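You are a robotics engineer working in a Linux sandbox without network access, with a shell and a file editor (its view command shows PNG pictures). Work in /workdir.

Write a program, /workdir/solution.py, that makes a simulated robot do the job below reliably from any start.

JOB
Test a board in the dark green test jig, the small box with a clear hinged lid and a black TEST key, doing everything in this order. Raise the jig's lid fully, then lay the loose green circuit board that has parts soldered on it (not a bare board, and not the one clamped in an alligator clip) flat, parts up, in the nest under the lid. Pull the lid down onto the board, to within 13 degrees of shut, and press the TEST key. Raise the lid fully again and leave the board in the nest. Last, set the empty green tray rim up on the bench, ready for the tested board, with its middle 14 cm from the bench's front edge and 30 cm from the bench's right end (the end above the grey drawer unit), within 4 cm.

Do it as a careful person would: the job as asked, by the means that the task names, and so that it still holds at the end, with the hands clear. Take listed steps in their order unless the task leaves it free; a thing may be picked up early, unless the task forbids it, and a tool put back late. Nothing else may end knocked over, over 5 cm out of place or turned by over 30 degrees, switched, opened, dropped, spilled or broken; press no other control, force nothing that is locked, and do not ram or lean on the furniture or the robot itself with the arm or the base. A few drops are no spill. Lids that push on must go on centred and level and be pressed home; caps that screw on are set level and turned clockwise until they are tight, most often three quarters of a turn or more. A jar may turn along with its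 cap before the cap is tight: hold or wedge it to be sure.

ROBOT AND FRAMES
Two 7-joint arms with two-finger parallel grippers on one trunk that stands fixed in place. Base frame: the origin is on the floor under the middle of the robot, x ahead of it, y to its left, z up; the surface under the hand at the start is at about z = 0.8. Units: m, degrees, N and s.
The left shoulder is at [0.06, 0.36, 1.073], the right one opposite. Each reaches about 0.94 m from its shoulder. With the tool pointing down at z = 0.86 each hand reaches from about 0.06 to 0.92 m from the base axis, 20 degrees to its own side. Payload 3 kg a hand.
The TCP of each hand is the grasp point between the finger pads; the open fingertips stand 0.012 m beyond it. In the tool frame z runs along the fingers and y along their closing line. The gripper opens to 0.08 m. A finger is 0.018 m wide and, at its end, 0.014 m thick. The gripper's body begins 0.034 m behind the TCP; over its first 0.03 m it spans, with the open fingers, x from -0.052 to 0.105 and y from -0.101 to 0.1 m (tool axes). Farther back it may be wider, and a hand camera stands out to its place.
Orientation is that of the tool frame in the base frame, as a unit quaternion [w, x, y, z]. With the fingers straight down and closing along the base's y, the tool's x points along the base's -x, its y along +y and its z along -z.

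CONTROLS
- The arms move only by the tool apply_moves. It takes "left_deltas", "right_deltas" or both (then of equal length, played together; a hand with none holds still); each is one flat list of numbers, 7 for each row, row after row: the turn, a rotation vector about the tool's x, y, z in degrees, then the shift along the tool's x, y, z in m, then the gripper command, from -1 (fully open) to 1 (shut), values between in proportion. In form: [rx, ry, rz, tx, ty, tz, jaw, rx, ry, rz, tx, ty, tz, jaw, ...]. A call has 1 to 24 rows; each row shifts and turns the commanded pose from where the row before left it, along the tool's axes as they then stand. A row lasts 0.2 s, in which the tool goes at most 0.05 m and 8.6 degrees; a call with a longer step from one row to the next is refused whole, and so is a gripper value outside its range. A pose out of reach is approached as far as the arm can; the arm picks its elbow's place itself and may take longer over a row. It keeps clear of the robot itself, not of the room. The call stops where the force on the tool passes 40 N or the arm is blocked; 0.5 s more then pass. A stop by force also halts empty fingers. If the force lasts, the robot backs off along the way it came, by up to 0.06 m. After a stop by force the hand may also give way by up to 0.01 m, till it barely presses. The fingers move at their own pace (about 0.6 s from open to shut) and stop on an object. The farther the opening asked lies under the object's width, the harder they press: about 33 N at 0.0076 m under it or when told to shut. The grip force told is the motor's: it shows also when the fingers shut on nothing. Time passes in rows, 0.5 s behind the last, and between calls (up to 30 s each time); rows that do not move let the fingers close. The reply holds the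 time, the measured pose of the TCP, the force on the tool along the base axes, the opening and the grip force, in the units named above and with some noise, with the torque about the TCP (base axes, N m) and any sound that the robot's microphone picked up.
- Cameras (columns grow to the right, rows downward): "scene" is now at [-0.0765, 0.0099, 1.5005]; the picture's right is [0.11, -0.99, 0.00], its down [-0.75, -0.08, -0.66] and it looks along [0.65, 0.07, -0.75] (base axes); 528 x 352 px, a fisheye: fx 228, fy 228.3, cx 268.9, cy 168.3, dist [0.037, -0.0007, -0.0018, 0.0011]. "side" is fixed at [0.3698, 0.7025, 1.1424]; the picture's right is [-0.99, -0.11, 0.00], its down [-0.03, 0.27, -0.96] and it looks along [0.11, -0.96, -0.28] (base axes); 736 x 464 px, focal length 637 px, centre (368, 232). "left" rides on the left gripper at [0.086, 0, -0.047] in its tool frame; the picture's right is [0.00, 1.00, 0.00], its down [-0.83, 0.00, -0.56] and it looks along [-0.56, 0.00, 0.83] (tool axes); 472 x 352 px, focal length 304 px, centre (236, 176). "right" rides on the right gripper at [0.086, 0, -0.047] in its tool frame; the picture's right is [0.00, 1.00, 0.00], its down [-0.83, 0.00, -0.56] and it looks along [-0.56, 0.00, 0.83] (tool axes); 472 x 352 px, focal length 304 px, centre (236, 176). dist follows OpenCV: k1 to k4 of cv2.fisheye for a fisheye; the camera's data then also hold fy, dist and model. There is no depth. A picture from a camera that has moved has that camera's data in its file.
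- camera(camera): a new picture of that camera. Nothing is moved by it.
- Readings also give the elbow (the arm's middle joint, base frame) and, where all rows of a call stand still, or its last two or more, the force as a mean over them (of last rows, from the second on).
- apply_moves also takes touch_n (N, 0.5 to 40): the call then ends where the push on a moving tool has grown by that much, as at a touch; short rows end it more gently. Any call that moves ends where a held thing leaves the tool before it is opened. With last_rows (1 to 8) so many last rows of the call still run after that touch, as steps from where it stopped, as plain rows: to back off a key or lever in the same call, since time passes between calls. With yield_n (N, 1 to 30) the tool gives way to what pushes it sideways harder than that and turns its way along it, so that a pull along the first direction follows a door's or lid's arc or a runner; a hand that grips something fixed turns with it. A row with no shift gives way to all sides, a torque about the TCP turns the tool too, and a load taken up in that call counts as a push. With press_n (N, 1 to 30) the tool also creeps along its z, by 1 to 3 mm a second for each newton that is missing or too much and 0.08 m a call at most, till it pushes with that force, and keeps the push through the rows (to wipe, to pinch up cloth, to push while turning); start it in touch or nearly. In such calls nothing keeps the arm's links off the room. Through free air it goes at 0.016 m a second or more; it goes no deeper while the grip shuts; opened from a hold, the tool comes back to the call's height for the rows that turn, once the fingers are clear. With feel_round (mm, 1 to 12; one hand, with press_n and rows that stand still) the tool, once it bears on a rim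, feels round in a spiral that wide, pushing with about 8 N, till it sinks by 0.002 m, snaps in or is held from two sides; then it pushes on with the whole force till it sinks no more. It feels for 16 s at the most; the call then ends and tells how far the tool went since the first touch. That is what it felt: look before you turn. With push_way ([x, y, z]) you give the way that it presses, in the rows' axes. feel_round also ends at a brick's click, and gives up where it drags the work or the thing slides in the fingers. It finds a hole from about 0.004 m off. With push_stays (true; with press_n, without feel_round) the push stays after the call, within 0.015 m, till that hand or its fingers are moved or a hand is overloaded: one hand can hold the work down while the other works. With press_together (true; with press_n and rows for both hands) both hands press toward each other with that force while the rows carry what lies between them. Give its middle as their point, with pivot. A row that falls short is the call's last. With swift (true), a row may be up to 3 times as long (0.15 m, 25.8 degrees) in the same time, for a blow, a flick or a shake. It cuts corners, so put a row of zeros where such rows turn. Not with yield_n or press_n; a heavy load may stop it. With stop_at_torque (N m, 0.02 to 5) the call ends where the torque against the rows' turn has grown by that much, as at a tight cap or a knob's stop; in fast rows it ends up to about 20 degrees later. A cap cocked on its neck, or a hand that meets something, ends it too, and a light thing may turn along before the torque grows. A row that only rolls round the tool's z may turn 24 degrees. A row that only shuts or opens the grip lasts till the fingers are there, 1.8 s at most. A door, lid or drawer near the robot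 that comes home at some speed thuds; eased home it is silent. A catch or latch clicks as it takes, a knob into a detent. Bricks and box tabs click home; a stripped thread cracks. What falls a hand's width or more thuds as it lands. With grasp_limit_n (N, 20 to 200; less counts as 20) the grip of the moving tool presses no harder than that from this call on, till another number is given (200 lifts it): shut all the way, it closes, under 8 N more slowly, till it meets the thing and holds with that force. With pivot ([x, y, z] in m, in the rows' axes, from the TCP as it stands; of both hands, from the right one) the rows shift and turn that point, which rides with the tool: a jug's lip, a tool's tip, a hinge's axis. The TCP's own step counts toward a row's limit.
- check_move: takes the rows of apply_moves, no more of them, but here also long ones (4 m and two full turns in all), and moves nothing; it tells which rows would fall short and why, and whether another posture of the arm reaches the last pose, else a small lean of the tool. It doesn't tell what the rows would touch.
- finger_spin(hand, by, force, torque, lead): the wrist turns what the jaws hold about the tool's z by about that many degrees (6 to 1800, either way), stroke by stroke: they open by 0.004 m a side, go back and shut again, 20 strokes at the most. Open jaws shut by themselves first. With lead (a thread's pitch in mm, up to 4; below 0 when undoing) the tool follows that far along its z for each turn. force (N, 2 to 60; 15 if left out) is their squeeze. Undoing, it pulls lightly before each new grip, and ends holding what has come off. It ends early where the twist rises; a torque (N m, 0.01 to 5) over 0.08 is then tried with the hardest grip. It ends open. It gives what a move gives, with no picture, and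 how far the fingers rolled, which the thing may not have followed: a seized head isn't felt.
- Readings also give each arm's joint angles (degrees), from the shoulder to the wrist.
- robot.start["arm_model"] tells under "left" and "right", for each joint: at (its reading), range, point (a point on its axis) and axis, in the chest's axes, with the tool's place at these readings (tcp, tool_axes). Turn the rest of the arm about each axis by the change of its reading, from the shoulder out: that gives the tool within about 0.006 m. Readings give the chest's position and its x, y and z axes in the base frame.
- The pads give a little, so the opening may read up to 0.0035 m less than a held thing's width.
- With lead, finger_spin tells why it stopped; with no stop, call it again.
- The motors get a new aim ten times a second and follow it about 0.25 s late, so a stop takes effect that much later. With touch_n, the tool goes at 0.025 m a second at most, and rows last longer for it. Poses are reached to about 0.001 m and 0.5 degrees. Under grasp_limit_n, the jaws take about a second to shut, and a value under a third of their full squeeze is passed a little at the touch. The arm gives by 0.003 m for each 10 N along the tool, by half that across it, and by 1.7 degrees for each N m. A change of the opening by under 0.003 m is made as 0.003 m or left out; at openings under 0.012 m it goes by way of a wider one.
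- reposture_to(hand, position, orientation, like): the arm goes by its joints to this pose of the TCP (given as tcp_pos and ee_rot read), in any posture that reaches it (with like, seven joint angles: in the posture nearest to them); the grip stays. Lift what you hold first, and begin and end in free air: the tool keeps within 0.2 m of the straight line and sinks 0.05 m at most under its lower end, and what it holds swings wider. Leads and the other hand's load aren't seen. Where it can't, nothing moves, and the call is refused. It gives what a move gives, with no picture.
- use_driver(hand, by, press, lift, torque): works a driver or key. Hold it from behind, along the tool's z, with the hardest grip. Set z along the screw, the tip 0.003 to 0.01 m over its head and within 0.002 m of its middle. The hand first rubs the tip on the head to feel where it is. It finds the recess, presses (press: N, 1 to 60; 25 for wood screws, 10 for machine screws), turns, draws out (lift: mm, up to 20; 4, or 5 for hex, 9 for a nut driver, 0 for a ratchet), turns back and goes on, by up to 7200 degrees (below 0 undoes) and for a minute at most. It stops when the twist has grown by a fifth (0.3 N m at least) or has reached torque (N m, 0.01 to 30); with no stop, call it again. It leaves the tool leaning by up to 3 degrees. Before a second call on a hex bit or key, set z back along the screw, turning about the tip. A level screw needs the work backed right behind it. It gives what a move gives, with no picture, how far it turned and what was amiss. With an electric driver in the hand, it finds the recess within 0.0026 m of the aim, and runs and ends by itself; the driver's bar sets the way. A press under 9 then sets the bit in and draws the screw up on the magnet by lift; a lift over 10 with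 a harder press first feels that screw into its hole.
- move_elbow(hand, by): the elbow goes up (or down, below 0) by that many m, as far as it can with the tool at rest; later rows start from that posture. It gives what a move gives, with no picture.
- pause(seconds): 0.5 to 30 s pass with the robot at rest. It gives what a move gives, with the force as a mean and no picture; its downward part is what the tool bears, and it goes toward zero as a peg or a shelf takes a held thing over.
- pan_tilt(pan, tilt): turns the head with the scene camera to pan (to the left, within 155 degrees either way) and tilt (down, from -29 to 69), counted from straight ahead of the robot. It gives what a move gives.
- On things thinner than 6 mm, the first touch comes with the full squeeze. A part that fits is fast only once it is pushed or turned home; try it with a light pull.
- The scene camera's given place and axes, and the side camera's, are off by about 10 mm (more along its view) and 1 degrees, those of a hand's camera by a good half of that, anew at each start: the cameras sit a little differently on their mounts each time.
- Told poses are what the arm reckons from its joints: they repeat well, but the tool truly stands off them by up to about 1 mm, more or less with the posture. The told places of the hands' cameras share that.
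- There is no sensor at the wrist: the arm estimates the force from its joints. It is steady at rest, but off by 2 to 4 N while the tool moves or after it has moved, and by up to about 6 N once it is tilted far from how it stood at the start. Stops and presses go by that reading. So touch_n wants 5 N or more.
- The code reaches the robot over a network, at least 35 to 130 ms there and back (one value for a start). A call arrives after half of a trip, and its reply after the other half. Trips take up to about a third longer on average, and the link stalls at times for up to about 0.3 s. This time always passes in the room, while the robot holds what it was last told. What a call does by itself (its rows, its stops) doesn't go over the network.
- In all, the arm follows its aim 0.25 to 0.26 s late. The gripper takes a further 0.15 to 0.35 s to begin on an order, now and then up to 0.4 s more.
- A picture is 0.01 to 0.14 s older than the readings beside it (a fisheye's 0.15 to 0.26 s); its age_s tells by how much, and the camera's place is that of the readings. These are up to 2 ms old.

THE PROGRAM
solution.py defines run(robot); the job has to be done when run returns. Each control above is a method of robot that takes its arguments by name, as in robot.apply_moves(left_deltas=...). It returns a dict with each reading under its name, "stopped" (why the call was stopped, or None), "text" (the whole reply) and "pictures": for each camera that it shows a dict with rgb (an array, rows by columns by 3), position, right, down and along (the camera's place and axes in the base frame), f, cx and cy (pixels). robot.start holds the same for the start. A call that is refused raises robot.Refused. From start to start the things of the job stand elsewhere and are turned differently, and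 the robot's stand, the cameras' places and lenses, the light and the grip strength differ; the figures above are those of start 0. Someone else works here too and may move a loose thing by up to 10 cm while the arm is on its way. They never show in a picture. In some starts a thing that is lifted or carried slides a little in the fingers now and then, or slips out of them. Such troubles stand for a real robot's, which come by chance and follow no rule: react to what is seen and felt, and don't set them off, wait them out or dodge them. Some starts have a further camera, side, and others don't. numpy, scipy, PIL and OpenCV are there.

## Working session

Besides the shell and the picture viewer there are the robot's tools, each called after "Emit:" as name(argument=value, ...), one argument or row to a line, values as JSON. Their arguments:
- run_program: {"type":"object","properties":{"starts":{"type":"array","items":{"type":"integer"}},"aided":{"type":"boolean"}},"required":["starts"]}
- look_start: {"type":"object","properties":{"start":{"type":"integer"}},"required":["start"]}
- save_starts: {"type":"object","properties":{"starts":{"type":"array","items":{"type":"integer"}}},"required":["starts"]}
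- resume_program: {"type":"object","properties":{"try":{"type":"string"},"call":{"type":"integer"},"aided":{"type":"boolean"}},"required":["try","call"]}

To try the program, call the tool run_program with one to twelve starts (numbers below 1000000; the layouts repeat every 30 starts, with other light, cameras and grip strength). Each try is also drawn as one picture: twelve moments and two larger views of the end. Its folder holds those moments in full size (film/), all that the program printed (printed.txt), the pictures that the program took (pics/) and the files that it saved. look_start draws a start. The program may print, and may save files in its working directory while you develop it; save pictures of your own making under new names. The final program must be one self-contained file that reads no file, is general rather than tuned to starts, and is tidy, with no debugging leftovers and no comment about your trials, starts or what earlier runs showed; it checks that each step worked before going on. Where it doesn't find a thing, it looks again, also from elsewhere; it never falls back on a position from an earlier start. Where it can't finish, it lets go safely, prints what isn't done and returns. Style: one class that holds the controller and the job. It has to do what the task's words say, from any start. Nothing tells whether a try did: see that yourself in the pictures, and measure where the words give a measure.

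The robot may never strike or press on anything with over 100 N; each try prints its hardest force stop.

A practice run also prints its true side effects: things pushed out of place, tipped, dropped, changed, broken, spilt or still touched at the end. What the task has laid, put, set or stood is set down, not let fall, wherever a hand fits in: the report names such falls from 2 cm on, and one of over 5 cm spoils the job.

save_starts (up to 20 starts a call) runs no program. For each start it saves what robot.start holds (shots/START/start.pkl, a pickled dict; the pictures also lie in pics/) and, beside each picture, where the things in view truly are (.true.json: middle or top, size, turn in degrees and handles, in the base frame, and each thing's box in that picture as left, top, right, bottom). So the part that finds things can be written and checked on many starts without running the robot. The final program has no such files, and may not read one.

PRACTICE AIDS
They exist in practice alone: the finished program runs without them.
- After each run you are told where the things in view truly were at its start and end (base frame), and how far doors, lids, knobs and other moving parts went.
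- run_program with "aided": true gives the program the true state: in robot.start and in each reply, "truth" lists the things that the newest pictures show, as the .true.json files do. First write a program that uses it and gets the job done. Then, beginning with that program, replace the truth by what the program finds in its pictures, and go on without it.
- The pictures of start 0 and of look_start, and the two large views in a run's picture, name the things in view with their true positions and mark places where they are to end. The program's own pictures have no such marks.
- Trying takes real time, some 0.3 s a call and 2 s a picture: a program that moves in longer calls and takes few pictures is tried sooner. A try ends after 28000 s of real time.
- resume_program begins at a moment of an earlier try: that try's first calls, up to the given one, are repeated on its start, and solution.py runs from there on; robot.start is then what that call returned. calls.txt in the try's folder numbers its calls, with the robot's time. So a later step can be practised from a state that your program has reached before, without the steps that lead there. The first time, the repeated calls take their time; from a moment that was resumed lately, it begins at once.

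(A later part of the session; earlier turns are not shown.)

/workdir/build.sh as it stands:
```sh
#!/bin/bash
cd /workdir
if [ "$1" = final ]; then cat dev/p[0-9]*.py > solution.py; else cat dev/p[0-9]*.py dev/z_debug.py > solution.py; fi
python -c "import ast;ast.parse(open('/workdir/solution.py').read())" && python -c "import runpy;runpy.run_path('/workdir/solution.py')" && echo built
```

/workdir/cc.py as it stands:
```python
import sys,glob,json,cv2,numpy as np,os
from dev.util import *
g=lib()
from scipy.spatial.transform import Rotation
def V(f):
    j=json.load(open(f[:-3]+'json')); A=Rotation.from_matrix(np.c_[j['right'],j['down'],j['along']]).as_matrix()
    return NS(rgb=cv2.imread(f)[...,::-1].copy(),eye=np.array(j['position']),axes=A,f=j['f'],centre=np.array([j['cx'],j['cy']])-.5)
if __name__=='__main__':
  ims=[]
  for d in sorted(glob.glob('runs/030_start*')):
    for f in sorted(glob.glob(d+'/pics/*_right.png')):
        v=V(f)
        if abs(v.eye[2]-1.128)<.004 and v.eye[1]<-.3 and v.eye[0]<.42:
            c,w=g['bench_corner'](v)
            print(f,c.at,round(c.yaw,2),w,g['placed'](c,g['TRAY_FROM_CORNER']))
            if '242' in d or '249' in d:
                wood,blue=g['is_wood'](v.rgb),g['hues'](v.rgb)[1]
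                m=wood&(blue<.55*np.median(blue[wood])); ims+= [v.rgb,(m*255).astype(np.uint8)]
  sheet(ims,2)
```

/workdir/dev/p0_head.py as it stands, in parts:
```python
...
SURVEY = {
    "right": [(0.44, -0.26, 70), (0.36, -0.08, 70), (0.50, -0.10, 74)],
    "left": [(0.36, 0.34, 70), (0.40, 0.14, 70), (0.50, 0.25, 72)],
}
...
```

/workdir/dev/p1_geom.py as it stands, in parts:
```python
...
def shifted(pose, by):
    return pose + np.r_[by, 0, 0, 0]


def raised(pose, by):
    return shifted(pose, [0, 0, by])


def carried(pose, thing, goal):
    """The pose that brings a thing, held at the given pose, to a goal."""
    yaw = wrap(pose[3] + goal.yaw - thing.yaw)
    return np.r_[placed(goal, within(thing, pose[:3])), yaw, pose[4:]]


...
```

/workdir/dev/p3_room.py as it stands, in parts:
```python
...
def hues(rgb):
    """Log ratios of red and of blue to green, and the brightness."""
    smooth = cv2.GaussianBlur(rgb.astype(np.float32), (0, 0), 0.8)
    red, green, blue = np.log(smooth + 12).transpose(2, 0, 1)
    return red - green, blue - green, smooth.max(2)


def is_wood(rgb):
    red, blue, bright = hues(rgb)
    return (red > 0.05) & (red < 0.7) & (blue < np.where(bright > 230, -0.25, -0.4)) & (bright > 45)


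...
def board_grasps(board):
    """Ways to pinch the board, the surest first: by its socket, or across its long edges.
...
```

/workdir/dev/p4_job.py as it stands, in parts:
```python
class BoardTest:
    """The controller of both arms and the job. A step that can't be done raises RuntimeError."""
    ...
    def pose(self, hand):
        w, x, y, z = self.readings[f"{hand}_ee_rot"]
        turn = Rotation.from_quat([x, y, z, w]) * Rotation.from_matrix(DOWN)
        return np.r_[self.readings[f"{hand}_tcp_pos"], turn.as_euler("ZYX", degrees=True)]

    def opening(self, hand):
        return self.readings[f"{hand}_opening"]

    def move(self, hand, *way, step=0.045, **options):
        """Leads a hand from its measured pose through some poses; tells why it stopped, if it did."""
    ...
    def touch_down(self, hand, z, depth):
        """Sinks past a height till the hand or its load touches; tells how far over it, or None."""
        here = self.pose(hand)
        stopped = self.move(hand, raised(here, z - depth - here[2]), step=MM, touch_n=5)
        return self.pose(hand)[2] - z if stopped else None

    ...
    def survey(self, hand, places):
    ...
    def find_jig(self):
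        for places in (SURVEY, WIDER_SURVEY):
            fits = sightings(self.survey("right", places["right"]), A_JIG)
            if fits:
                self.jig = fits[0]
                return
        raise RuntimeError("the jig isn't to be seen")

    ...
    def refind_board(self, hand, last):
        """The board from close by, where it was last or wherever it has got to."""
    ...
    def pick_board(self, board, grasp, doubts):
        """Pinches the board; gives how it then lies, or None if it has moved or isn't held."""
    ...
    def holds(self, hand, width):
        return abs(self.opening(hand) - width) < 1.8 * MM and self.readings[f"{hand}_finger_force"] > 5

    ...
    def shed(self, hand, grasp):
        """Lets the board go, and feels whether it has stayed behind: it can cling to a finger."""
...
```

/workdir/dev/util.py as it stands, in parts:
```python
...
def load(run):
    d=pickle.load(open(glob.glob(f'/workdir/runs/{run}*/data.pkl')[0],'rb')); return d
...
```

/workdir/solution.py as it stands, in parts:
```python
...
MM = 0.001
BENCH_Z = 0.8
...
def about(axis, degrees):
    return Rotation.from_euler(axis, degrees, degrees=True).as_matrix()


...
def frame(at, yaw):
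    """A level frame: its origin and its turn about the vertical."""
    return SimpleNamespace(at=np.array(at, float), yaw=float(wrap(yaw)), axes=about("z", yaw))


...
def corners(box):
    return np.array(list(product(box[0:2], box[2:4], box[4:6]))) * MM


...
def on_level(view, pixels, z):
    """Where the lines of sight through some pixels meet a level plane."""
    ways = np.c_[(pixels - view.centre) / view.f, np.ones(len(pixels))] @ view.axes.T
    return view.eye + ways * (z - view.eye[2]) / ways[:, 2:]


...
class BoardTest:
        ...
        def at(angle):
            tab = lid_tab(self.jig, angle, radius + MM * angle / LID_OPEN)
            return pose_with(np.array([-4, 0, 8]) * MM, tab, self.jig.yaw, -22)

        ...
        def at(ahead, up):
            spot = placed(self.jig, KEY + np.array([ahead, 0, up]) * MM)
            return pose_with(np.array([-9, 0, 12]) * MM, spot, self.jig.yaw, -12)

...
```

View /workdir/v/a.png

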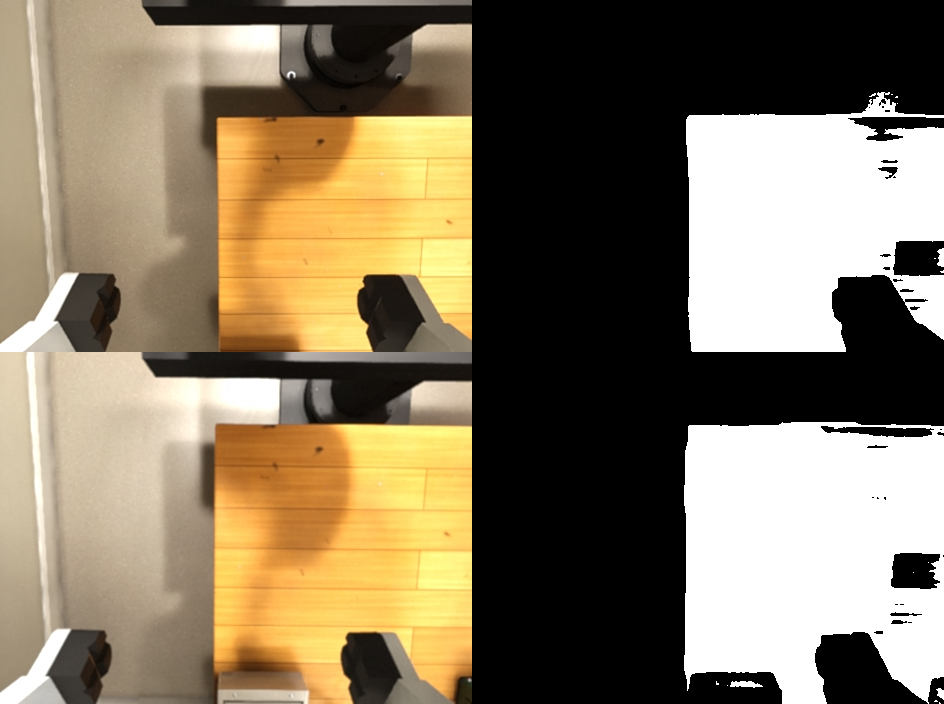

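```bash
cd /workdir && cp solution.py v/sol_030.py && cat > cc2.py <<'E'
import sys,glob,json,cv2,numpy as np,os,pickle,time
from dev.util import *
from cc import V
g=lib()
old={}; exec(open('v/sol_030.py').read(),old)
if not os.path.exists('v/corners.pkl'):
    fs=[]
    for f in sorted(glob.glob('runs/*/pics/*_right.json')):
        j=json.load(open(f)); e=j['position']
        if abs(e[2]-1.128)<.004 and e[1]<-.3 and e[0]<.42 and j['along'][2]<-.98: fs.append(f[:-4]+'png')
    pickle.dump(fs,open('v/corners.pkl','wb'))
fs=pickle.load(open('v/corners.pkl','rb')); R=[]
t=time.time()
for f in fs:
    v=V(f); row=[]
    for G in (old,g):
        c,w=G['bench_corner'](v)
        if c is None: row+=[np.nan]*3; continue
        true=np.round(c.at[:2]/.05)*.05+[.14,.3]
        row+=[np.linalg.norm(G['placed'](c,G['TRAY_FROM_CORNER'])[:2]-true)*1000,c.yaw,w]
    R.append(row)
    if max(row[0],row[3])>14 or not (row[2] and row[5]): print(f,np.round(row,1))
R=np.array(R,float); print(len(R),time.time()-t,np.nanpercentile(R[:,0],[50,90,100]),np.nanpercentile(R[:,3],[50,90,100]),np.nanmax(abs(R[:,4])))
E
python - <<'E'
from dev.ed import sub
sub(3,
(("    front, end = (cv2.fitLine(","\n\ndef hand_points"),
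'''    front = on_level(view, np.c_[columns, tops - 0.5], BENCH_Z)
    end = on_level(view, np.c_[lefts - 0.5, rows], BENCH_Z)
    fits = []
    for yaw in np.arange(-20, 20.1, 0.25):
        axes = about("z", yaw)
        (x, on_front), (y, on_end) = densest(front @ axes[:, 0]), densest(end @ axes[:, 1])
        fits.append((on_front + on_end, frame(axes @ [x, y, BENCH_Z], yaw)))
    support, corner = max(fits, key=lambda fit: fit[0])
    return corner, min(np.median(tops), np.median(lefts)) > 8 and support > 1
'''),
('def bench_corner(view):','''def densest(lengths):
    """The length that most others lie within about a millimetre of, and their share."""
    shares = np.exp(-0.5 * ((lengths[:, None] - lengths) / MM) ** 2).mean(1)
    return lengths[shares.argmax()], shares.max()


def bench_corner(view):'''))
E
python cc2.py
```

```text
runs/022_start25/pics/154_right.png [16.2  1.4  1.  13.4  0.8  1. ]
runs/023_start105/pics/151_right.png [16.7 -2.9  1.   8.2 -0.2  1. ]
runs/030_start242/pics/247_right.png [16.8 -4.3  1.   6.9  0.2  1. ]
runs/030_start249/pics/156_right.png [21.6 -3.2  1.  21.  -3.2  1. ]
92 21.8380389213562 [ 6.0734 11.8132 21.6438] [ 5.8713 10.9663 21.0003] 3.25
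```

```bash
cd /workdir && cat > cc3.py <<'E'
from cc import *
from scipy import ndimage
v=V('runs/030_start249/pics/156_right.png')
wood,blue=g['is_wood'](v.rgb),g['hues'](v.rgb)[1]
print(np.median(blue[wood]))
wood = ndimage.binary_opening(wood & (blue < 0.55 * np.median(blue[wood])), np.ones((5, 5)))
labels = ndimage.label(wood)[0]
bench = labels == np.bincount(labels[labels > 0], minlength=2)[1:].argmax() + 1
columns = np.flatnonzero(bench.sum(0) > 40); tops = bench.argmax(0)[columns]
print(tops[::5])
for c in (250,330,400,450): print(c,v.rgb[68:86:2,c].tolist(),np.round(blue[68:86:2,c],2))
E
python cc3.py
```

```text
-0.7053733
[98 73 73 73 73 73 73 74 73 74 74 74 74 73 73 73 73 73 73 72 71 71 70 70 70 70 70 70 80 81 80 81 81 81 81 82 82 83 84 84 84 84 85 85 85 85 85 85 84 83 74 83]
250 [[234, 221, 203], [233, 216, 199], [179, 140, 112], [153, 90, 39], [159, 91, 31], [161, 91, 31], [162, 93, 32], [159, 89, 29], [163, 93, 30]] [-0.08 -0.09 -0.21 -0.64 -0.86 -0.87 -0.87 -0.9  -0.89]
330 [[34, 28, 22], [39, 23, 8], [156, 104, 49], [240, 167, 82], [224, 148, 62], [222, 145, 61], [215, 137, 55], [212, 134, 54], [214, 137, 56]] [-0.17 -0.53 -0.64 -0.65 -0.75 -0.77 -0.79 -0.8  -0.79]
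400 [[89, 81, 76], [92, 80, 73], [124, 103, 66], [254, 234, 141], [255, 252, 138], [255, 251, 137], [255, 250, 136], [254, 243, 128], [255, 240, 124]] [-0.05 -0.1  -0.37 -0.49 -0.55 -0.57 -0.57 -0.6  -0.61]
450 [[137, 116, 95], [136, 113, 93], [142, 111, 76], [241, 203, 122], [255, 247, 135], [254, 245, 127], [255, 248, 131], [254, 245, 125], [255, 243, 122]] [-0.17 -0.19 -0.33 -0.48 -0.56 -0.61 -0.6  -0.62 -0.64]
```

```bash
cd /workdir && python - <<'E'
from dev.ed import sub
sub(3,
("    wood, blue = is_wood(view.rgb), hues(view.rgb)[1]\n","    wood, (_, blue, bright) = is_wood(view.rgb), hues(view.rgb)\n"),
("    wood = ndimage.binary_opening(wood & (blue < 0.55 * np.median(blue[wood])), np.ones((5, 5)))\n    labels = ndimage.label(wood)[0]\n",
 "    wood = (wood | (bright > 230)) & (blue < 0.55 * np.median(blue[wood]))\n    labels = ndimage.label(ndimage.binary_opening(wood, np.ones((5, 5))))[0]\n"))
E
python cc2.py
cat > cc4.py <<'E'
# stress: exposure, colour cast, blur, noise
import pickle,numpy as np,cv2
from cc import *
g=lib(); old={}; exec(open('v/sol_030.py').read(),old)
fs=pickle.load(open('v/corners.pkl','rb')); rng=np.random.default_rng(0); R=[]
for f in fs*3:
    v=V(f); true=np.round(g['bench_corner'](v)[0].at[:2]/.05)*.05+[.14,.3]
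    im=v.rgb*rng.uniform(.7,1.3)*rng.uniform(.93,1.07,3); im=cv2.GaussianBlur(im,(0,0),rng.uniform(.1,1.2))+rng.normal(0,rng.uniform(0,5),im.shape)
    v.rgb=np.clip(im,0,255).astype(np.uint8); row=[]
    for G in (old,g):
        c,w=G['bench_corner'](v)
        row+=[np.nan,0] if c is None else [np.linalg.norm(G['placed'](c,G['TRAY_FROM_CORNER'])[:2]-true)*1000,w]
    R.append(row)
    if row[2]>16 or not row[3]: print(f,np.round(row,1))
R=np.array(R,float)
for k in (0,2): print(R[:,k+1].mean(),np.percentile(R[R[:,k+1]>0,k],[50,90,99,100]))
E
python cc4.py
```

```text
runs/022_start25/pics/154_right.png [16.2  1.4  1.  13.4  0.8  1. ]
runs/023_start105/pics/151_right.png [16.7 -2.9  1.   8.1 -0.2  1. ]
runs/030_start242/pics/247_right.png [16.8 -4.3  1.   5.9  0.   1. ]
runs/030_start249/pics/156_right.png [21.6 -3.2  1.   4.3  0.2  1. ]
92 24.90760064125061 [ 6.0734 11.8132 21.6438] [ 5.8637 10.5243 13.4302] 1.25
runs/030_start249/pics/156_right.png [15.4  0.  20.2  1. ]
0.9456521739130435 [ 6.3267 11.8981 25.5917 28.4213]
1.0 [ 5.6148 10.9167 13.7127 20.2195]
```

```bash
cd /workdir && ./build.sh && cat lg.sh an.sh
```

```text
built
#!/bin/bash
# lg.sh RUN [from] [to]
sed 's/ q\[[^]]*\]//; s/  */ /g; s/\[ /[/g' /workdir/runs/$1/log.txt | cut -c1-${W:-190} | sed -n "${2:-1},${3:-100000}p"
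#!/bin/bash
# anomalies of runs
for r in "$@"; do f=/workdir/runs/$r/log.txt
echo "$r picks=$(grep -c '> pick_board' $f) miss=$(grep -c '< pick_board None' $f) slips=$(grep -c 'STOP.*held thing' $f) rubs=$(grep -c '> bed_board' $f) lidlooks=$(grep -c '< lid_angle' $f) lidNone=$(grep -c '< lid_angle None' $f) keys=$(grep -c 'display corr' $f) trays=$(grep -c '> find_tray' $f) finds=$(grep -c '> find_board' $f) hard=$(grep -c 'passed its limit\|blocked' $f) oor=$(grep -c 'out of reach' $f) $(grep '< refind_board' $f | head -3 | sed -E 's/.*<([0-9.]{5})[0-9] (-?[0-9.]{5})[0-9].*/\1,\2/' | uniq | tr '\n' ' ')"; done
```

Emit:
run_program(
  starts=[250,242],
  aided=true,
)

```text
start 250: the program ran to its end; ended at 233 s after 141 calls; force stops 0; side effects: none; picture: runs/031_start250/film.png
truly, at the start (base frame, m): test jig lid middle [0.595, -0.11, 0.851], turned to -0.0 degrees (shut 0.0, open 100.0); finished circuit board middle [0.59, 0.2, 0.805], turned -90.0 degrees; test jig nest top [0.596, -0.11, 0.841], turned -90.0 degrees; test key middle [0.53, -0.145, 0.822], slid to -0.0 (shut 0.0, open 0.002); green pass tray middle [0.414, -0.043, 0.807], turned 155.0 degrees; workbench middle [0.7, 0.4, 0.4], turned -90.0 degrees; alligator clip lever middle [0.626, 0.288, 0.863], turned to -0.1 degrees (shut 0.0, open 22.0); alligator clip middle [0.634, 0.288, 0.86], turned to 0.0 degrees (shut 0.0, open 90.0); board test jig plug middle [0.585, -0.388, 0.838], turned 180.0 degrees; board test jig cord middle [0.585, -0.265, 0.818]; reflow hot plate middle [0.61, 0.08, 0.836], turned -90.0 degrees; helping hands bar middle [0.656, 0.348, 0.867], turned to 0.0 degrees (shut 0.0, open 35.0); hot plate switch middle [0.542, 0.042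, 0.83], turned to -12.0 degrees (shut -12.0, open 12.0); soldering iron middle [0.577, 0.458, 0.939], turned 4.0 degrees; alligator clip lever middle [0.607, 0.401, 0.858], turned to -0.2 degrees (shut -3.0, open 22.0); antistatic brush middle [0.518, 0.085, 0.808], turned -90.0 degrees
truly, at the end (base frame, m): test jig lid middle [0.639, -0.111, 0.887], turned to 100.0 degrees (shut 0.0, open 100.0); finished circuit board middle [0.597, -0.111, 0.843], turned -90.0 degrees; test jig nest top [0.597, -0.111, 0.841], turned -90.0 degrees; test key middle [0.53, -0.146, 0.822], slid to -0.0 (shut 0.0, open 0.002); green pass tray middle [0.391, -0.151, 0.807], turned 155.0 degrees; workbench middle [0.7, 0.4, 0.4], turned -90.0 degrees; soldering iron middle [0.577, 0.458, 0.939], turned 4.0 degrees; prototype circuit board middle [0.583, 0.404, 0.851], turned -88.0 degrees; iron rest middle [0.607, 0.502, 0.899], turned -90.0 degrees; board test jig plug middle [0.585, -0.388, 0.838], turned 180.0 degrees; helping hands bar middle [0.656, 0.348, 0.867], turned to 0.0 degrees (shut 0.0, open 35.0); tweezers middle [0.567, 0.335, 0.804], turned -90.0 degrees; solder paste syringe middle [0.6, 0.322, 0.815], turned -90.0 degrees; alligator clip lever middle [0.626, 0.288, 0.863], turned to -0.1 degrees (shut 0.0, open 22.0); alligator clip middle [0.634, 0.288, 0.86], turned to 0.0 degrees (shut 0.0, open 90.0); reflow hot plate plug middle [0.695, -0.388, 0.838], turned 180.0 degrees
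truly, parts that move: test jig lid turns from 0 (shut) to 100 (open) degrees: -0 at the start, -0 to 100 on the way, 100 at the end; test key slides from 0 (shut) to 2 (open) mm: -0 at the start, -0 to 1.5 on the way, -0 at the end; alligator clip lever turns from 0 (shut) to 22 (open) degrees: -0.1 at the start, -0.1 to -0.1 on the way, -0.1 at the end; alligator clip turns from 0 (shut) to 90 (open) degrees: 0 at the start, 0 to 0 on the way, 0 at the end; helping hands bar turns from 0 (shut) to 35 (open) degrees: 0 at the start, 0 to 0 on the way, 0 at the end; hot plate switch turns from -12 (shut) to 12 (open) degrees: -12 at the start, -12 to -12 on the way, -12 at the end; alligator clip lever turns from -3 (shut) to 22 (open) degrees: -0.2 at the start, -0.2 to -0.2 on the way, -0.2 at the end; alligator clip lever turns from -3 (shut) to 22 (open) degrees: -0.2 at the start, -0.2 to -0.2 on the way, -0.2 at the end
The board is tested and lies in the open jig; the tray stands ready.

start 242: the program ran to its end; ended at 229 s after 139 calls; force stops 0; side effects: none; picture: runs/031_start242/film.png
truly, at the start (base frame, m): test jig lid middle [0.645, -0.06, 0.851], turned to -0.0 degrees (shut 0.0, open 100.0); finished circuit board middle [0.64, 0.25, 0.805], turned -90.0 degrees; test jig nest top [0.646, -0.06, 0.841], turned -90.0 degrees; test key middle [0.58, -0.095, 0.822], slid to -0.0 (shut 0.0, open 0.002); green pass tray middle [0.47, 0.017, 0.807], turned 178.0 degrees; workbench middle [0.75, 0.45, 0.4], turned -90.0 degrees; board test jig plug middle [0.635, -0.338, 0.838], turned 180.0 degrees; hot plate switch middle [0.592, 0.092, 0.83], turned to -12.0 degrees (shut -12.0, open 12.0); antistatic brush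 middle [0.568, 0.135, 0.808], turned -90.0 degrees; board test jig cord middle [0.635, -0.215, 0.818]; reflow hot plate middle [0.66, 0.13, 0.836], turned -90.0 degrees; alligator clip lever middle [0.676, 0.338, 0.863], turned to -0.1 degrees (shut 0.0, open 22.0); alligator clip middle [0.684, 0.338, 0.86], turned to 0.0 degrees (shut 0.0, open 90.0); reflow hot plate plug middle [0.745, -0.338, 0.838], turned 180.0 degrees; tweezers middle [0.617, 0.385, 0.804], turned -90.0 degrees; tweezers arm middle [0.619, 0.384, 0.807], turned to -0.0 degrees (shut 0.0, open 2.0)
truly, at the end (base frame, m): test jig lid middle [0.69, -0.061, 0.887], turned to 99.0 degrees (shut 0.0, open 100.0); finished circuit board middle [0.648, -0.06, 0.843], turned -91.0 degrees; test jig nest top [0.648, -0.06, 0.841], turned -92.0 degrees; green pass tray middle [0.439, -0.102, 0.807], turned 178.0 degrees; workbench middle [0.75, 0.45, 0.4], turned -90.0 degrees; soldering iron middle [0.627, 0.508, 0.939], turned 4.0 degrees; iron rest middle [0.657, 0.552, 0.899], turned -90.0 degrees; board test jig plug middle [0.635, -0.338, 0.838], turned 180.0 degrees; alligator clip lever middle [0.676, 0.338, 0.863], turned to -0.1 degrees (shut 0.0, open 22.0); solder paste syringe middle [0.65, 0.372, 0.815], turned -90.0 degrees; helping hands bar middle [0.706, 0.398, 0.867], turned to 0.0 degrees (shut 0.0, open 35.0); alligator clip middle [0.684, 0.338, 0.86], turned to 0.0 degrees (shut 0.0, open 90.0); helping hands stand middle [0.715, 0.392, 0.833], turned -90.0 degrees; silicone work mat middle [0.71, 0.45, 0.806], turned -90.0 degrees
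truly, parts that move: test jig lid turns from 0 (shut) to 100 (open) degrees: -0 at the start, -0 to 100 on the way, 99 at the end; test key slides from 0 (shut) to 2 (open) mm: -0 at the start, -0 to 1.5 on the way, -0 at the end; hot plate switch turns from -12 (shut) to 12 (open) degrees: -12 at the start, -12 to -12 on the way, -12 at the end; alligator clip lever turns from 0 (shut) to 22 (open) degrees: -0.1 at the start, -0.1 to -0.1 on the way, -0.1 at the end; alligator clip turns from 0 (shut) to 90 (open) degrees: 0 at the start, 0 to 0 on the way, 0 at the end; tweezers arm turns from 0 (shut) to 2 (open) degrees: -0 at the start, -0 to -0 on the way, -0 at the end; alligator clip lever turns from -3 (shut) to 22 (open) degrees: -0.2 at the start, -0.2 to -0.2 on the way, -0.2 at the end; cleaner start key slides from 0 (shut) to 2 (open) mm: -0 at the start, -0 to -0 on the way, -0 at the end
The board is tested and lies in the open jig; the tray stands ready.
```

```bash
cd /workdir && sed -n 44,100p runs/030_start250/calls.txt | tr '\n' ';'; echo; sed -n 70,135p runs/030_start242/calls.txt | tr '\n' ';'
```

```text
44 70.0 s check_move;45 74.0 s apply_moves;46 77.2 s apply_moves;47 77.3 s camera;48 77.6 s check_move;49 77.7 s check_move;50 81.8 s apply_moves;51 81.9 s camera;52 84.4 s check_move;53 86.1 s apply_moves;54 86.2 s camera;55 86.3 s check_move;56 88.0 s apply_moves;57 88.1 s camera;58 88.3 s check_move;59 88.4 s check_move;60 90.0 s apply_moves;61 90.0 s camera;62 90.3 s check_move;63 95.1 s apply_moves;64 98.3 s apply_moves;65 98.4 s camera;66 99.5 s apply_moves;67 101.1 s apply_moves;68 101.8 s apply_moves;69 103.0 s apply_moves;70 103.9 s apply_moves;71 105.1 s apply_moves;72 106.6 s apply_moves;73 107.8 s apply_moves;74 108.8 s apply_moves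;75 109.9 s apply_moves;76 110.0 s check_move;77 110.1 s check_move;78 114.9 s apply_moves;79 114.9 s camera;80 115.2 s check_move;81 119.9 s apply_moves;82 123.2 s apply_moves;83 123.3 s camera;84 124.3 s apply_moves;85 125.9 s apply_moves;86 126.0 s check_move;87 126.1 s check_move;88 131.2 s apply_moves;89 131.3 s camera;90 131.5 s check_move;91 136.4 s apply_moves;92 139.7 s apply_moves;93 139.8 s camera;94 140.8 s apply_moves;95 142.4 s apply_moves;96 142.5 s check_move;97 142.6 s check_move;98 147.9 s apply_moves;99 148.0 s camera;100 148.3 s check_move;
70 112.5 s apply_moves;71 112.5 s camera;72 113.7 s apply_moves;73 114.5 s apply_moves;74 116.9 s apply_moves;75 118.3 s apply_moves;76 120.6 s apply_moves;77 121.6 s apply_moves;78 123.2 s apply_moves;79 124.4 s apply_moves;80 125.6 s apply_moves;81 126.7 s apply_moves;82 126.8 s check_move;83 126.9 s check_move;84 129.1 s apply_moves;85 129.2 s camera;86 131.7 s check_move;87 131.8 s check_move;88 133.4 s apply_moves;89 133.4 s camera;90 133.8 s check_move;91 135.9 s apply_moves;92 139.2 s apply_moves;93 139.3 s camera;94 140.3 s apply_moves;95 143.0 s apply_moves;96 144.2 s apply_moves;97 146.6 s apply_moves;98 148.2 s apply_moves;99 149.8 s apply_moves;100 150.9 s apply_moves;101 152.1 s apply_moves;102 153.3 s apply_moves;103 153.4 s check_move;104 153.5 s check_move;105 155.9 s apply_moves;106 155.9 s camera;107 156.2 s check_move;108 156.2 s check_move;109 157.8 s apply_moves;110 157.9 s camera;111 158.2 s check_move;112 160.5 s apply_moves;113 163.9 s apply_moves;114 163.9 s camera;115 165.0 s apply_moves;116 165.8 s apply_moves;117 166.6 s apply_moves;118 167.4 s apply_moves;119 170.1 s apply_moves;120 171.3 s apply_moves;121 175.5 s apply_moves;122 176.5 s apply_moves;123 178.1 s apply_moves;124 179.4 s apply_moves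;125 180.6 s apply_moves;126 181.8 s apply_moves;127 181.9 s check_move;128 182.0 s check_move;129 184.4 s apply_moves;130 184.4 s camera;131 184.7 s check_move;132 184.8 s check_move;133 186.4 s apply_moves;134 186.4 s camera;135 186.7 s check_move;
```

Emit:
resume_program(
  try="030_start250",
  call=52,
  aided=true,
)

```text
start 250: the program ran to its end; ended at 296 s after 128 calls; force stops 0; side effects: none; picture: runs/032_start250/film.png
truly, at the start (base frame, m): test jig lid middle [0.595, -0.11, 0.851], turned to -0.0 degrees (shut 0.0, open 100.0); finished circuit board middle [0.59, 0.2, 0.805], turned -90.0 degrees; test jig nest top [0.596, -0.11, 0.841], turned -90.0 degrees; test key middle [0.53, -0.145, 0.822], slid to -0.0 (shut 0.0, open 0.002); green pass tray middle [0.414, -0.043, 0.807], turned 155.0 degrees; workbench middle [0.7, 0.4, 0.4], turned -90.0 degrees; alligator clip lever middle [0.626, 0.288, 0.863], turned to -0.1 degrees (shut 0.0, open 22.0); alligator clip middle [0.634, 0.288, 0.86], turned to 0.0 degrees (shut 0.0, open 90.0); board test jig plug middle [0.585, -0.388, 0.838], turned 180.0 degrees; board test jig cord middle [0.585, -0.265, 0.818]; reflow hot plate middle [0.61, 0.08, 0.836], turned -90.0 degrees; helping hands bar middle [0.656, 0.348, 0.867], turned to 0.0 degrees (shut 0.0, open 35.0); hot plate switch middle [0.542, 0.042, 0.83], turned to -12.0 degrees (shut -12.0, open 12.0); soldering iron middle [0.577, 0.458, 0.939], turned 4.0 degrees; alligator clip lever middle [0.607, 0.401, 0.858], turned to -0.2 degrees (shut -3.0, open 22.0); antistatic brush middle [0.518, 0.085, 0.808], turned -90.0 degrees
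truly, at the end (base frame, m): test jig lid middle [0.639, -0.112, 0.887], turned to 99.6 degrees (shut 0.0, open 100.0); finished circuit board middle [0.597, -0.112, 0.843], turned -91.0 degrees; test jig nest top [0.597, -0.112, 0.841], turned -91.0 degrees; test key middle [0.53, -0.146, 0.822], slid to -0.0 (shut 0.0, open 0.002); green pass tray middle [0.391, -0.151, 0.807], turned 155.0 degrees; workbench middle [0.7, 0.4, 0.4], turned -90.0 degrees; soldering iron middle [0.577, 0.458, 0.939], turned 4.0 degrees; iron rest middle [0.607, 0.502, 0.899], turned -90.0 degrees; prototype circuit board middle [0.583, 0.404, 0.851], turned -88.0 degrees; board test jig plug middle [0.585, -0.388, 0.838], turned 180.0 degrees; helping hands bar middle [0.656, 0.348, 0.867], turned to 0.0 degrees (shut 0.0, open 35.0); tweezers middle [0.567, 0.335, 0.804], turned -90.0 degrees; solder paste syringe middle [0.6, 0.322, 0.815], turned -90.0 degrees; alligator clip lever middle [0.626, 0.288, 0.863], turned to -0.1 degrees (shut 0.0, open 22.0); alligator clip middle [0.634, 0.288, 0.86], turned to 0.0 degrees (shut 0.0, open 90.0); reflow hot plate plug middle [0.695, -0.388, 0.838], turned 180.0 degrees
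truly, parts that move: test jig lid turns from 0 (shut) to 100 (open) degrees: -0 at the start, -0 to 100 on the way, 99.6 at the end; test key slides from 0 (shut) to 2 (open) mm: -0 at the start, -0 to 1.5 on the way, -0 at the end; alligator clip lever turns from 0 (shut) to 22 (open) degrees: -0.1 at the start, -0.1 to -0.1 on the way, -0.1 at the end; alligator clip turns from 0 (shut) to 90 (open) degrees: 0 at the start, 0 to 0 on the way, 0 at the end; helping hands bar turns from 0 (shut) to 35 (open) degrees: 0 at the start, 0 to 0 on the way, 0 at the end; hot plate switch turns from -12 (shut) to 12 (open) degrees: -12 at the start, -12 to -12 on the way, -12 at the end; alligator clip lever turns from -3 (shut) to 22 (open) degrees: -0.2 at the start, -0.2 to -0.2 on the way, -0.2 at the end; alligator clip lever turns from -3 (shut) to 22 (open) degrees: -0.2 at the start, -0.2 to -0.2 on the way, -0.2 at the end
The board is tested and lies in the open jig; the tray stands ready.
```

```bash
cd /workdir && grep -n "> plan_grasp" runs/032_start250/log.txt | head -3; ./an.sh 032_start250; n=$(grep -n "> plan_grasp" runs/032_start250/log.txt | head -1 | cut -d: -f1); W=170 ./lg.sh 032_start250 $n $((n+45))
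```

```text
43:  > plan_grasp <0.6493 0.2527 0.8020 y-25.9 s0.68> {} []
49:  > plan_grasp <0.6511 0.2534 0.8020 y-26.5 s0.76> [left] []
79:  > plan_grasp <0.4696 0.2096 0.8000 y0.4> {} []
032_start250 picks=2 miss=0 slips=0 rubs=0 lidlooks=6 lidNone=0 keys=1 trays=2 finds=1 hard=0 oor=0 0.651,0.253 0.470,0.210 0.596,-0.111 
 > plan_grasp <0.6493 0.2527 0.8020 y-25.9 s0.68> {} []
 < plan_grasp grasp('edges', -90, 20) left direct=False goal=<0.4700 0.2100 0.8000 y0.0>
 > refind_board left <0.6493 0.2527 0.8020 y-25.9 s0.68>
 #33 t138 apply l 0.6603 0.2535 0.9136 [0 16 0] o80.0/0 F[-1 1 1] 
 #34 cam left i=13 B=[0.652, 0.253, 0.805] y-117.0 t0 N=[0.597, -0.11, 0.841] y-91.0 t L=99.6 T=[0.414, -0.043, 0.807] y155.0 t0
 < refind_board <0.6511 0.2534 0.8020 y-26.5 s0.76>
 > plan_grasp <0.6511 0.2534 0.8020 y-26.5 s0.76> [left] []
 < plan_grasp grasp('edges', -90, 20) left direct=False goal=<0.4700 0.2100 0.8000 y0.0>
 > pick_board <0.6511 0.2534 0.8020 y-26.5 s0.76> grasp('edges', -90, 20) left direct=False goal=<0.4700 0.2100 0.8000 y0.0> True
 #36 t143 apply l 0.6473 0.2453 0.9066 [-116 20 0] o36.0/0 F[0 -1 1] 
 #37 t146 apply l 0.6468 0.2447 0.8385 [-116 20 0] o36.0/0 F[-1 -1 3] {'touch_n': 12} 
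 #38 cam left i=14 B=[0.652, 0.253, 0.805] y-117.0 t0 N=[0.597, -0.11, 0.841] y-91.0 t L=99.6 T=[0.414, -0.043, 0.807] y155.0 t0
 < triangulate [[0.6516 0.2533 0.8003],0.0001]
 #39 t148 apply l 0.6479 0.2447 0.8184 [-117 20 0] o36.0/0 F[-1 -1 1] 
 #40 t148 apply l 0.6479 0.2449 0.8186 [-117 20 0] o36.0/0 F[-1 -1 1] 
 > touch_down left 0.8146 0.0050
 #41 t150 apply l 0.6478 0.2446 0.8176 [-117 20 0] o36.0/0 F[-1 -1 2] {'touch_n': 5} STOP stopped in row 5 (left hand): the force on the tool changed by as much as was as
 < touch_down 0.0030
 #42 t151 apply l 0.6479 0.2446 0.8176 [-117 20 0] o36.0/0 F[-1 -1 4] 
 #43 t152 apply l 0.6475 0.2454 0.8174 [-117 20 0] o21.7/18 F[-1 -2 4] 
 < pick_board <0.6515 0.2534 0.8003 y-26.7>
 > put_board <0.6515 0.2534 0.8003 y-26.7> grasp('edges', -90, 20) left direct=False goal=<0.4700 0.2100 0.8000 y0.0>
 > carry left [0.47 0.2011 0.8251 -90. 20.0726 -0.0708] arr
 #44 t156 apply l 0.4697 0.2001 0.8323 [-90 20 0] o21.7/18 F[2 -1 1] 
 #45 t157 apply l 0.4708 0.2010 0.8219 [-90 20 0] o21.7/18 F[0 -1 1] {'touch_n': 8} 
 > touch_down left 0.8171 -0.0010
 #46 t159 apply l 0.4697 0.2007 0.8180 [-90 20 0] o21.7/18 F[1 -1 1] {'touch_n': 5} 
 < touch_down None
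 > shed left grasp('edges', -90, 20) left direct=False goal=<0.4700 0.2100 0.8000 y0.0>
 #47 t160 apply l 0.4706 0.2012 0.8179 [-90 20 0] o35.7/0 F[1 -1 1] 
 #48 t161 apply l 0.4697 0.2007 0.8274 [-90 20 0] o35.7/0 F[1 -1 0] 
 #49 t162 apply l 0.4696 0.2007 0.8272 [-90 20 0] o17.7/0 F[0 -1 0] 
 > release left 0.0360
 #50 t163 apply l 0.4697 0.2007 0.8273 [-90 20 0] o35.7/0 F[0 -1 0] {'grasp_limit_n': 200} 
 #51 t165 apply l 0.4686 0.2004 0.8567 [-90 20 0] o35.7/0 F[0 -1 0] 
 < put_board <0.4696 0.2096 0.8000 y0.4>
 > plan_grasp <0.4696 0.2096 0.8000 y0.4> {} []
 #52 t170 apply l 0.3996 0.4816 1.0990 [0 0 0] o35.7/0 F[0 -1 0] 
 < plan_grasp grasp('socket', 0, -13) right direct=True goal=<0.5969 -0.1109 0.8410 y-0.9>
 > refind_board right <0.4696 0.2096 0.8000 y0.4>
 #55 t175 apply r 0.4795 0.2104 0.9119 [0 16 0] o80.0/0 F[0 1 2] 
 #56 cam right i=15 B=[0.47, 0.212, 0.802] y-89.0 t0 N=[0.597, -0.11, 0.841] y-91.0 t L=99.6 T=[0.414, -0.043, 0.807] y155.0 t0
 < refind_board <0.4702 0.2104 0.8000 y0.8 s0.78>
 > plan_grasp <0.4702 0.2104 0.8000 y0.8 s0.78> [right] []
 < plan_grasp grasp('socket', 0, -13) right direct=True goal=<0.5969 -0.1109 0.8410 y-0.9>
 > pick_board <0.4702 0.2104 0.8000 y0.8 s0.78> grasp('socket', 0, -13) right direct=True goal=<0.5969 -0.1109 0.8410 y-0.9> True
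```

```bash
cd /workdir && cat > solution.py <<'E'
def run(robot):
    s=robot.start
    print({k:v for k,v in s.items() if k.startswith('left_') and 'joint' not in k or k in('stopped','sound','clock')})
    r=robot.camera(camera='left')
    print([t for t in r['truth'] if 'finished' in t['name']])
E
```

```text
(no output)
```

Emit:
resume_program(
  try="030_start250",
  call=69,
  aided=true,
)

```text
start 250: the program ran to its end; ended at 103 s after 1 calls; force stops 0; side effects: mat is still touched; made board is still touched; picture: runs/033_start250/film.png
truly, at the start (base frame, m): test jig lid middle [0.595, -0.11, 0.851], turned to -0.0 degrees (shut 0.0, open 100.0); finished circuit board middle [0.59, 0.2, 0.805], turned -90.0 degrees; test jig nest top [0.596, -0.11, 0.841], turned -90.0 degrees; test key middle [0.53, -0.145, 0.822], slid to -0.0 (shut 0.0, open 0.002); green pass tray middle [0.414, -0.043, 0.807], turned 155.0 degrees; workbench middle [0.7, 0.4, 0.4], turned -90.0 degrees; alligator clip lever middle [0.626, 0.288, 0.863], turned to -0.1 degrees (shut 0.0, open 22.0); alligator clip middle [0.634, 0.288, 0.86], turned to 0.0 degrees (shut 0.0, open 90.0); board test jig plug middle [0.585, -0.388, 0.838], turned 180.0 degrees; board test jig cord middle [0.585, -0.265, 0.818]; reflow hot plate middle [0.61, 0.08, 0.836], turned -90.0 degrees; helping hands bar middle [0.656, 0.348, 0.867], turned to 0.0 degrees (shut 0.0, open 35.0); hot plate switch middle [0.542, 0.042, 0.83], turned to -12.0 degrees (shut -12.0, open 12.0); soldering iron middle [0.577, 0.458, 0.939], turned 4.0 degrees; alligator clip lever middle [0.607, 0.401, 0.858], turned to -0.2 degrees (shut -3.0, open 22.0); antistatic brush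 middle [0.518, 0.085, 0.808], turned -90.0 degrees
truly, at the end (base frame, m): test jig lid middle [0.639, -0.111, 0.887], turned to 99.6 degrees (shut 0.0, open 100.0); finished circuit board middle [0.653, 0.253, 0.805], turned -117.0 degrees; test jig nest top [0.597, -0.11, 0.841], turned -91.0 degrees; test key middle [0.53, -0.145, 0.822], slid to -0.0 (shut 0.0, open 0.002); green pass tray middle [0.414, -0.043, 0.807], turned 155.0 degrees; workbench middle [0.7, 0.4, 0.4], turned -90.0 degrees; finished board's slide switch middle [0.668, 0.253, 0.805], slid to -0.0 (shut 0.0, open 0.002); alligator clip middle [0.634, 0.288, 0.86], turned to 0.0 degrees (shut 0.0, open 90.0); alligator clip lever middle [0.626, 0.288, 0.863], turned to -0.1 degrees (shut 0.0, open 22.0); helping hands stand middle [0.665, 0.342, 0.833], turned -90.0 degrees; solder paste syringe middle [0.6, 0.322, 0.815], turned -90.0 degrees; helping hands bar middle [0.656, 0.348, 0.867], turned to 0.0 degrees (shut 0.0, open 35.0); tweezers middle [0.567, 0.335, 0.804], turned -90.0 degrees; silicone work mat middle [0.66, 0.4, 0.806], turned -90.0 degrees; reflow hot plate middle [0.61, 0.08, 0.836], turned -90.0 degrees; prototype circuit board middle [0.583, 0.404, 0.851], turned -88.0 degrees
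truly, parts that move: test jig lid turns from 0 (shut) to 100 (open) degrees: -0 at the start, -0 to 99.6 on the way, 99.6 at the end; test key slides from 0 (shut) to 2 (open) mm: -0 at the start, -0 to -0 on the way, -0 at the end; alligator clip lever turns from 0 (shut) to 22 (open) degrees: -0.1 at the start, -0.1 to -0.1 on the way, -0.1 at the end; alligator clip turns from 0 (shut) to 90 (open) degrees: 0 at the start, 0 to 0 on the way, 0 at the end; helping hands bar turns from 0 (shut) to 35 (open) degrees: 0 at the start, 0 to 0 on the way, 0 at the end; hot plate switch turns from -12 (shut) to 12 (open) degrees: -12 at the start, -12 to -12 on the way, -12 at the end; alligator clip lever turns from -3 (shut) to 22 (open) degrees: -0.2 at the start, -0.2 to -0.2 on the way, -0.2 at the end; alligator clip lever turns from 0 (shut) to 22 (open) degrees: -0.1 at the start, -0.1 to -0.1 on the way, -0.1 at the end
{'stopped': None, 'clock': 103.0, 'left_tcp_pos': [0.648, 0.2445, 0.8174], 'left_ee_rot': [-0.091, 0.838, 0.518, 0.147], 'left_ft_force': [-1.0, -0.7, 4.4], 'left_mean force': [-1.09, -0.54, 4.2], 'left_torque': [0.08, -0.07, 0.05], 'left_opening': 0.0217, 'left_finger_force': 18.1, 'left_elbow': [0.2812, 0.2859, 1.3018]}
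[{'name': 'finished circuit board', 'centre': [0.653, 0.253, 0.805], 'size': [0.035, 0.023, 0.004], 'yaw': -117.0, 'tilt': 0, 'foot_top_z': [0.803, 0.807]}, {'name': "finished board's slide switch", 'centre': [0.668, 0.253, 0.805], 'moves': 'slides', 'axis': [-0.45, -0.89, 0.0], 'now': -0.0, 'shut_open': [0.0, 0.002]}]
```

Emit:
resume_program(
  try="030_start250",
  call=70,
  aided=true,
)

```text
start 250: the program ran to its end; ended at 104 s after 1 calls; force stops 0; side effects: none; picture: runs/034_start250/film.png
truly, at the start (base frame, m): test jig lid middle [0.595, -0.11, 0.851], turned to -0.0 degrees (shut 0.0, open 100.0); finished circuit board middle [0.59, 0.2, 0.805], turned -90.0 degrees; test jig nest top [0.596, -0.11, 0.841], turned -90.0 degrees; test key middle [0.53, -0.145, 0.822], slid to -0.0 (shut 0.0, open 0.002); green pass tray middle [0.414, -0.043, 0.807], turned 155.0 degrees; workbench middle [0.7, 0.4, 0.4], turned -90.0 degrees; alligator clip lever middle [0.626, 0.288, 0.863], turned to -0.1 degrees (shut 0.0, open 22.0); alligator clip middle [0.634, 0.288, 0.86], turned to 0.0 degrees (shut 0.0, open 90.0); board test jig plug middle [0.585, -0.388, 0.838], turned 180.0 degrees; board test jig cord middle [0.585, -0.265, 0.818]; reflow hot plate middle [0.61, 0.08, 0.836], turned -90.0 degrees; helping hands bar middle [0.656, 0.348, 0.867], turned to 0.0 degrees (shut 0.0, open 35.0); hot plate switch middle [0.542, 0.042, 0.83], turned to -12.0 degrees (shut -12.0, open 12.0); soldering iron middle [0.577, 0.458, 0.939], turned 4.0 degrees; alligator clip lever middle [0.607, 0.401, 0.858], turned to -0.2 degrees (shut -3.0, open 22.0); antistatic brush middle [0.518, 0.085, 0.808], turned -90.0 degrees
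truly, at the end (base frame, m): test jig lid middle [0.639, -0.111, 0.887], turned to 99.6 degrees (shut 0.0, open 100.0); finished circuit board middle [0.652, 0.254, 0.805], turned -118.0 degrees; test jig nest top [0.597, -0.11, 0.841], turned -91.0 degrees; test key middle [0.53, -0.145, 0.822], slid to -0.0 (shut 0.0, open 0.002); green pass tray middle [0.414, -0.043, 0.807], turned 155.0 degrees; workbench middle [0.7, 0.4, 0.4], turned -90.0 degrees; finished board's slide switch middle [0.667, 0.253, 0.805], slid to 0.0 (shut 0.0, open 0.002); alligator clip middle [0.634, 0.288, 0.86], turned to 0.0 degrees (shut 0.0, open 90.0); alligator clip lever middle [0.626, 0.288, 0.863], turned to -0.1 degrees (shut 0.0, open 22.0); helping hands stand middle [0.665, 0.342, 0.833], turned -90.0 degrees; solder paste syringe middle [0.6, 0.322, 0.815], turned -90.0 degrees; helping hands bar middle [0.656, 0.348, 0.867], turned to 0.0 degrees (shut 0.0, open 35.0); tweezers middle [0.567, 0.335, 0.804], turned -90.0 degrees; silicone work mat middle [0.66, 0.4, 0.806], turned -90.0 degrees; reflow hot plate middle [0.61, 0.08, 0.836], turned -90.0 degrees; prototype circuit board middle [0.583, 0.404, 0.851], turned -88.0 degrees
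truly, parts that move: test jig lid turns from 0 (shut) to 100 (open) degrees: -0 at the start, -0 to 99.6 on the way, 99.6 at the end; test key slides from 0 (shut) to 2 (open) mm: -0 at the start, -0 to -0 on the way, -0 at the end; alligator clip lever turns from 0 (shut) to 22 (open) degrees: -0.1 at the start, -0.1 to -0.1 on the way, -0.1 at the end; alligator clip turns from 0 (shut) to 90 (open) degrees: 0 at the start, 0 to 0 on the way, 0 at the end; helping hands bar turns from 0 (shut) to 35 (open) degrees: 0 at the start, 0 to 0 on the way, 0 at the end; hot plate switch turns from -12 (shut) to 12 (open) degrees: -12 at the start, -12 to -12 on the way, -12 at the end; alligator clip lever turns from -3 (shut) to 22 (open) degrees: -0.2 at the start, -0.2 to -0.2 on the way, -0.2 at the end; finished board's slide switch slides from 0 (shut) to 2 (open) mm: -0 at the start, -0 to -0 on the way, 0 at the end
{'stopped': 'stopped in row 2 (left hand): the held thing left the tool; the commanded pose is now the measured one', 'clock': 103.9, 'left_tcp_pos': [0.6475, 0.2445, 0.8313], 'left_ee_rot': [-0.091, 0.838, 0.518, 0.147], 'left_ft_force': [-0.2, -1.5, 1.3], 'left_torque': [0.16, -0.04, -0.07], 'left_opening': 0.0167, 'left_finger_force': 0.1, 'left_elbow': [0.2739, 0.2891, 1.309]}
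[{'name': 'finished circuit board', 'centre': [0.652, 0.254, 0.805], 'size': [0.035, 0.023, 0.004], 'yaw': -118.0, 'tilt': 0, 'foot_top_z': [0.803, 0.807]}, {'name': "finished board's slide switch", 'centre': [0.667, 0.253, 0.805], 'moves': 'slides', 'axis': [-0.46, -0.89, 0.0], 'now': 0.0, 'shut_open': [0.0, 0.002]}]
```

```bash
cd /workdir && grep -n "put_board\|plan_grasp" runs/031_start250/log.txt | head; grep -B3 "< put_board" runs/031_start250/log.txt | head -5 | cut -c1-120; cat > dev/x_edge.py <<'E'

def run(robot):
    job = BoardTest(robot)
    job.find_jig()
    job.survey("left", SURVEY["left"])
    def truth():
        r = robot.camera(camera="left")
        t = [t for t in r["truth"] if t["name"] == "finished circuit board"]
        return t[0] if t else None
    board = frame([0.47, 0.21, BENCH_Z], 0)
    res = {}
    for rep in range(5):
        for way in (("edges", 90, 10), ("edges", 90, 20), ("edges", 90, 28), ("edges", -90, 20), ("edges", -90, 28), ("edges", 90, -18), ("edges", -90, -10)):
            board = job.refind_board("left", board)
            if board is None:
                print("lost", res); return
            g = next(g for g in board_grasps(board) if g.way == way)
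            g.hand = "left"
            held = job.pick_board(board, g, False)
            if held is None:
                res.setdefault(way, []).append("miss"); continue
            p = job.pose("left"); o = job.opening("left"); F = job.readings["left_finger_force"]
            goal = carried(p, held, frame([0.47, 0.21, held.at[2]], 0))
            st = job.move("left", raised(p, 0.017), shifted(p, [0.03, 0, 0.017]), raised(goal, 0.017), step=0.015)
            ok = job.holds("left", g.width)
            t = truth()
            res.setdefault(way, []).append(("ok" if ok else f"slip@{np.round((job.pose('left')-p)[:3]*1000).astype(int).tolist()}") + f" z{(p[2]-g.pose[2])*1000:.1f} o{o*1000:.1f} t{t and t['tilt']}")
            if ok:
                job.move("left", raised(goal, 4 * MM), step=4 * MM); job.touch_down("left", goal[2], -MM)
            job.shed("left", g)
            board = frame([0.47, 0.21, BENCH_Z], 0)
    for k, v in res.items(): print(k, v)
E
cat dev/p[0-9]*.py dev/x_edge.py > solution.py; grep -n "" runs/031_start250/calls.txt | sed -n 55,66p | tr '\n' ';'
```

```text
55:  > plan_grasp <0.5879 0.1992 0.8020 y-0.2 s0.72> {} []
56:  < plan_grasp grasp('edges', 90, 20) left direct=False goal=<0.4700 0.2000 0.8000 y-0.3>
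61:  > plan_grasp <0.5891 0.1995 0.8020 y-0.3 s0.76> [left] []
62:  < plan_grasp grasp('edges', 90, 20) left direct=False goal=<0.4700 0.2000 0.8000 y-0.3>
76:  > put_board <0.5901 0.1997 0.8012 y-0.4> grasp('edges', 90, 20) left direct=False goal=<0.4700 0.2000 0.8000 y-0.3>
90:  < put_board <0.4701 0.1997 0.8000 y-0.2>
91:  > plan_grasp <0.4701 0.1997 0.8000 y-0.2> {} []
94:  < plan_grasp grasp('socket', 0, -13) right direct=True goal=<0.5961 -0.1106 0.8410 y-0.3>
99:  > plan_grasp <0.4704 0.1991 0.8000 y0.2 s0.79> [right] []
100:  < plan_grasp grasp('socket', 0, -13) right direct=True goal=<0.5961 -0.1106 0.8410 y-0.3>
      > release left 0.0360
          #59 t94 apply l 0.4692 0.1912 0.8271 [90 20  0] o35.7/0 F[ 0 -1  1] q[ 30  12  -8 147  58  24  58] {'grasp_lim
          #60 t95 apply l 0.4692 0.1909 0.8570 [90 20  0] o35.7/0 F[-1  0  0] q[ 31   7  -9 148  51  26  65]    
  < put_board <0.4701 0.1997 0.8000 y-0.2>
--
55:55 89.2 s apply_moves;56:56 90.3 s apply_moves;57:57 91.9 s apply_moves;58:58 93.0 s apply_moves;59:59 94.0 s apply_moves;60:60 95.1 s apply_moves;61:61 100.2 s apply_moves;62:62 102.1 s reposture_to;63:63 102.1 s check_move;64:64 102.2 s check_move;65:65 107.2 s apply_moves;66:66 107.2 s camera;
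```

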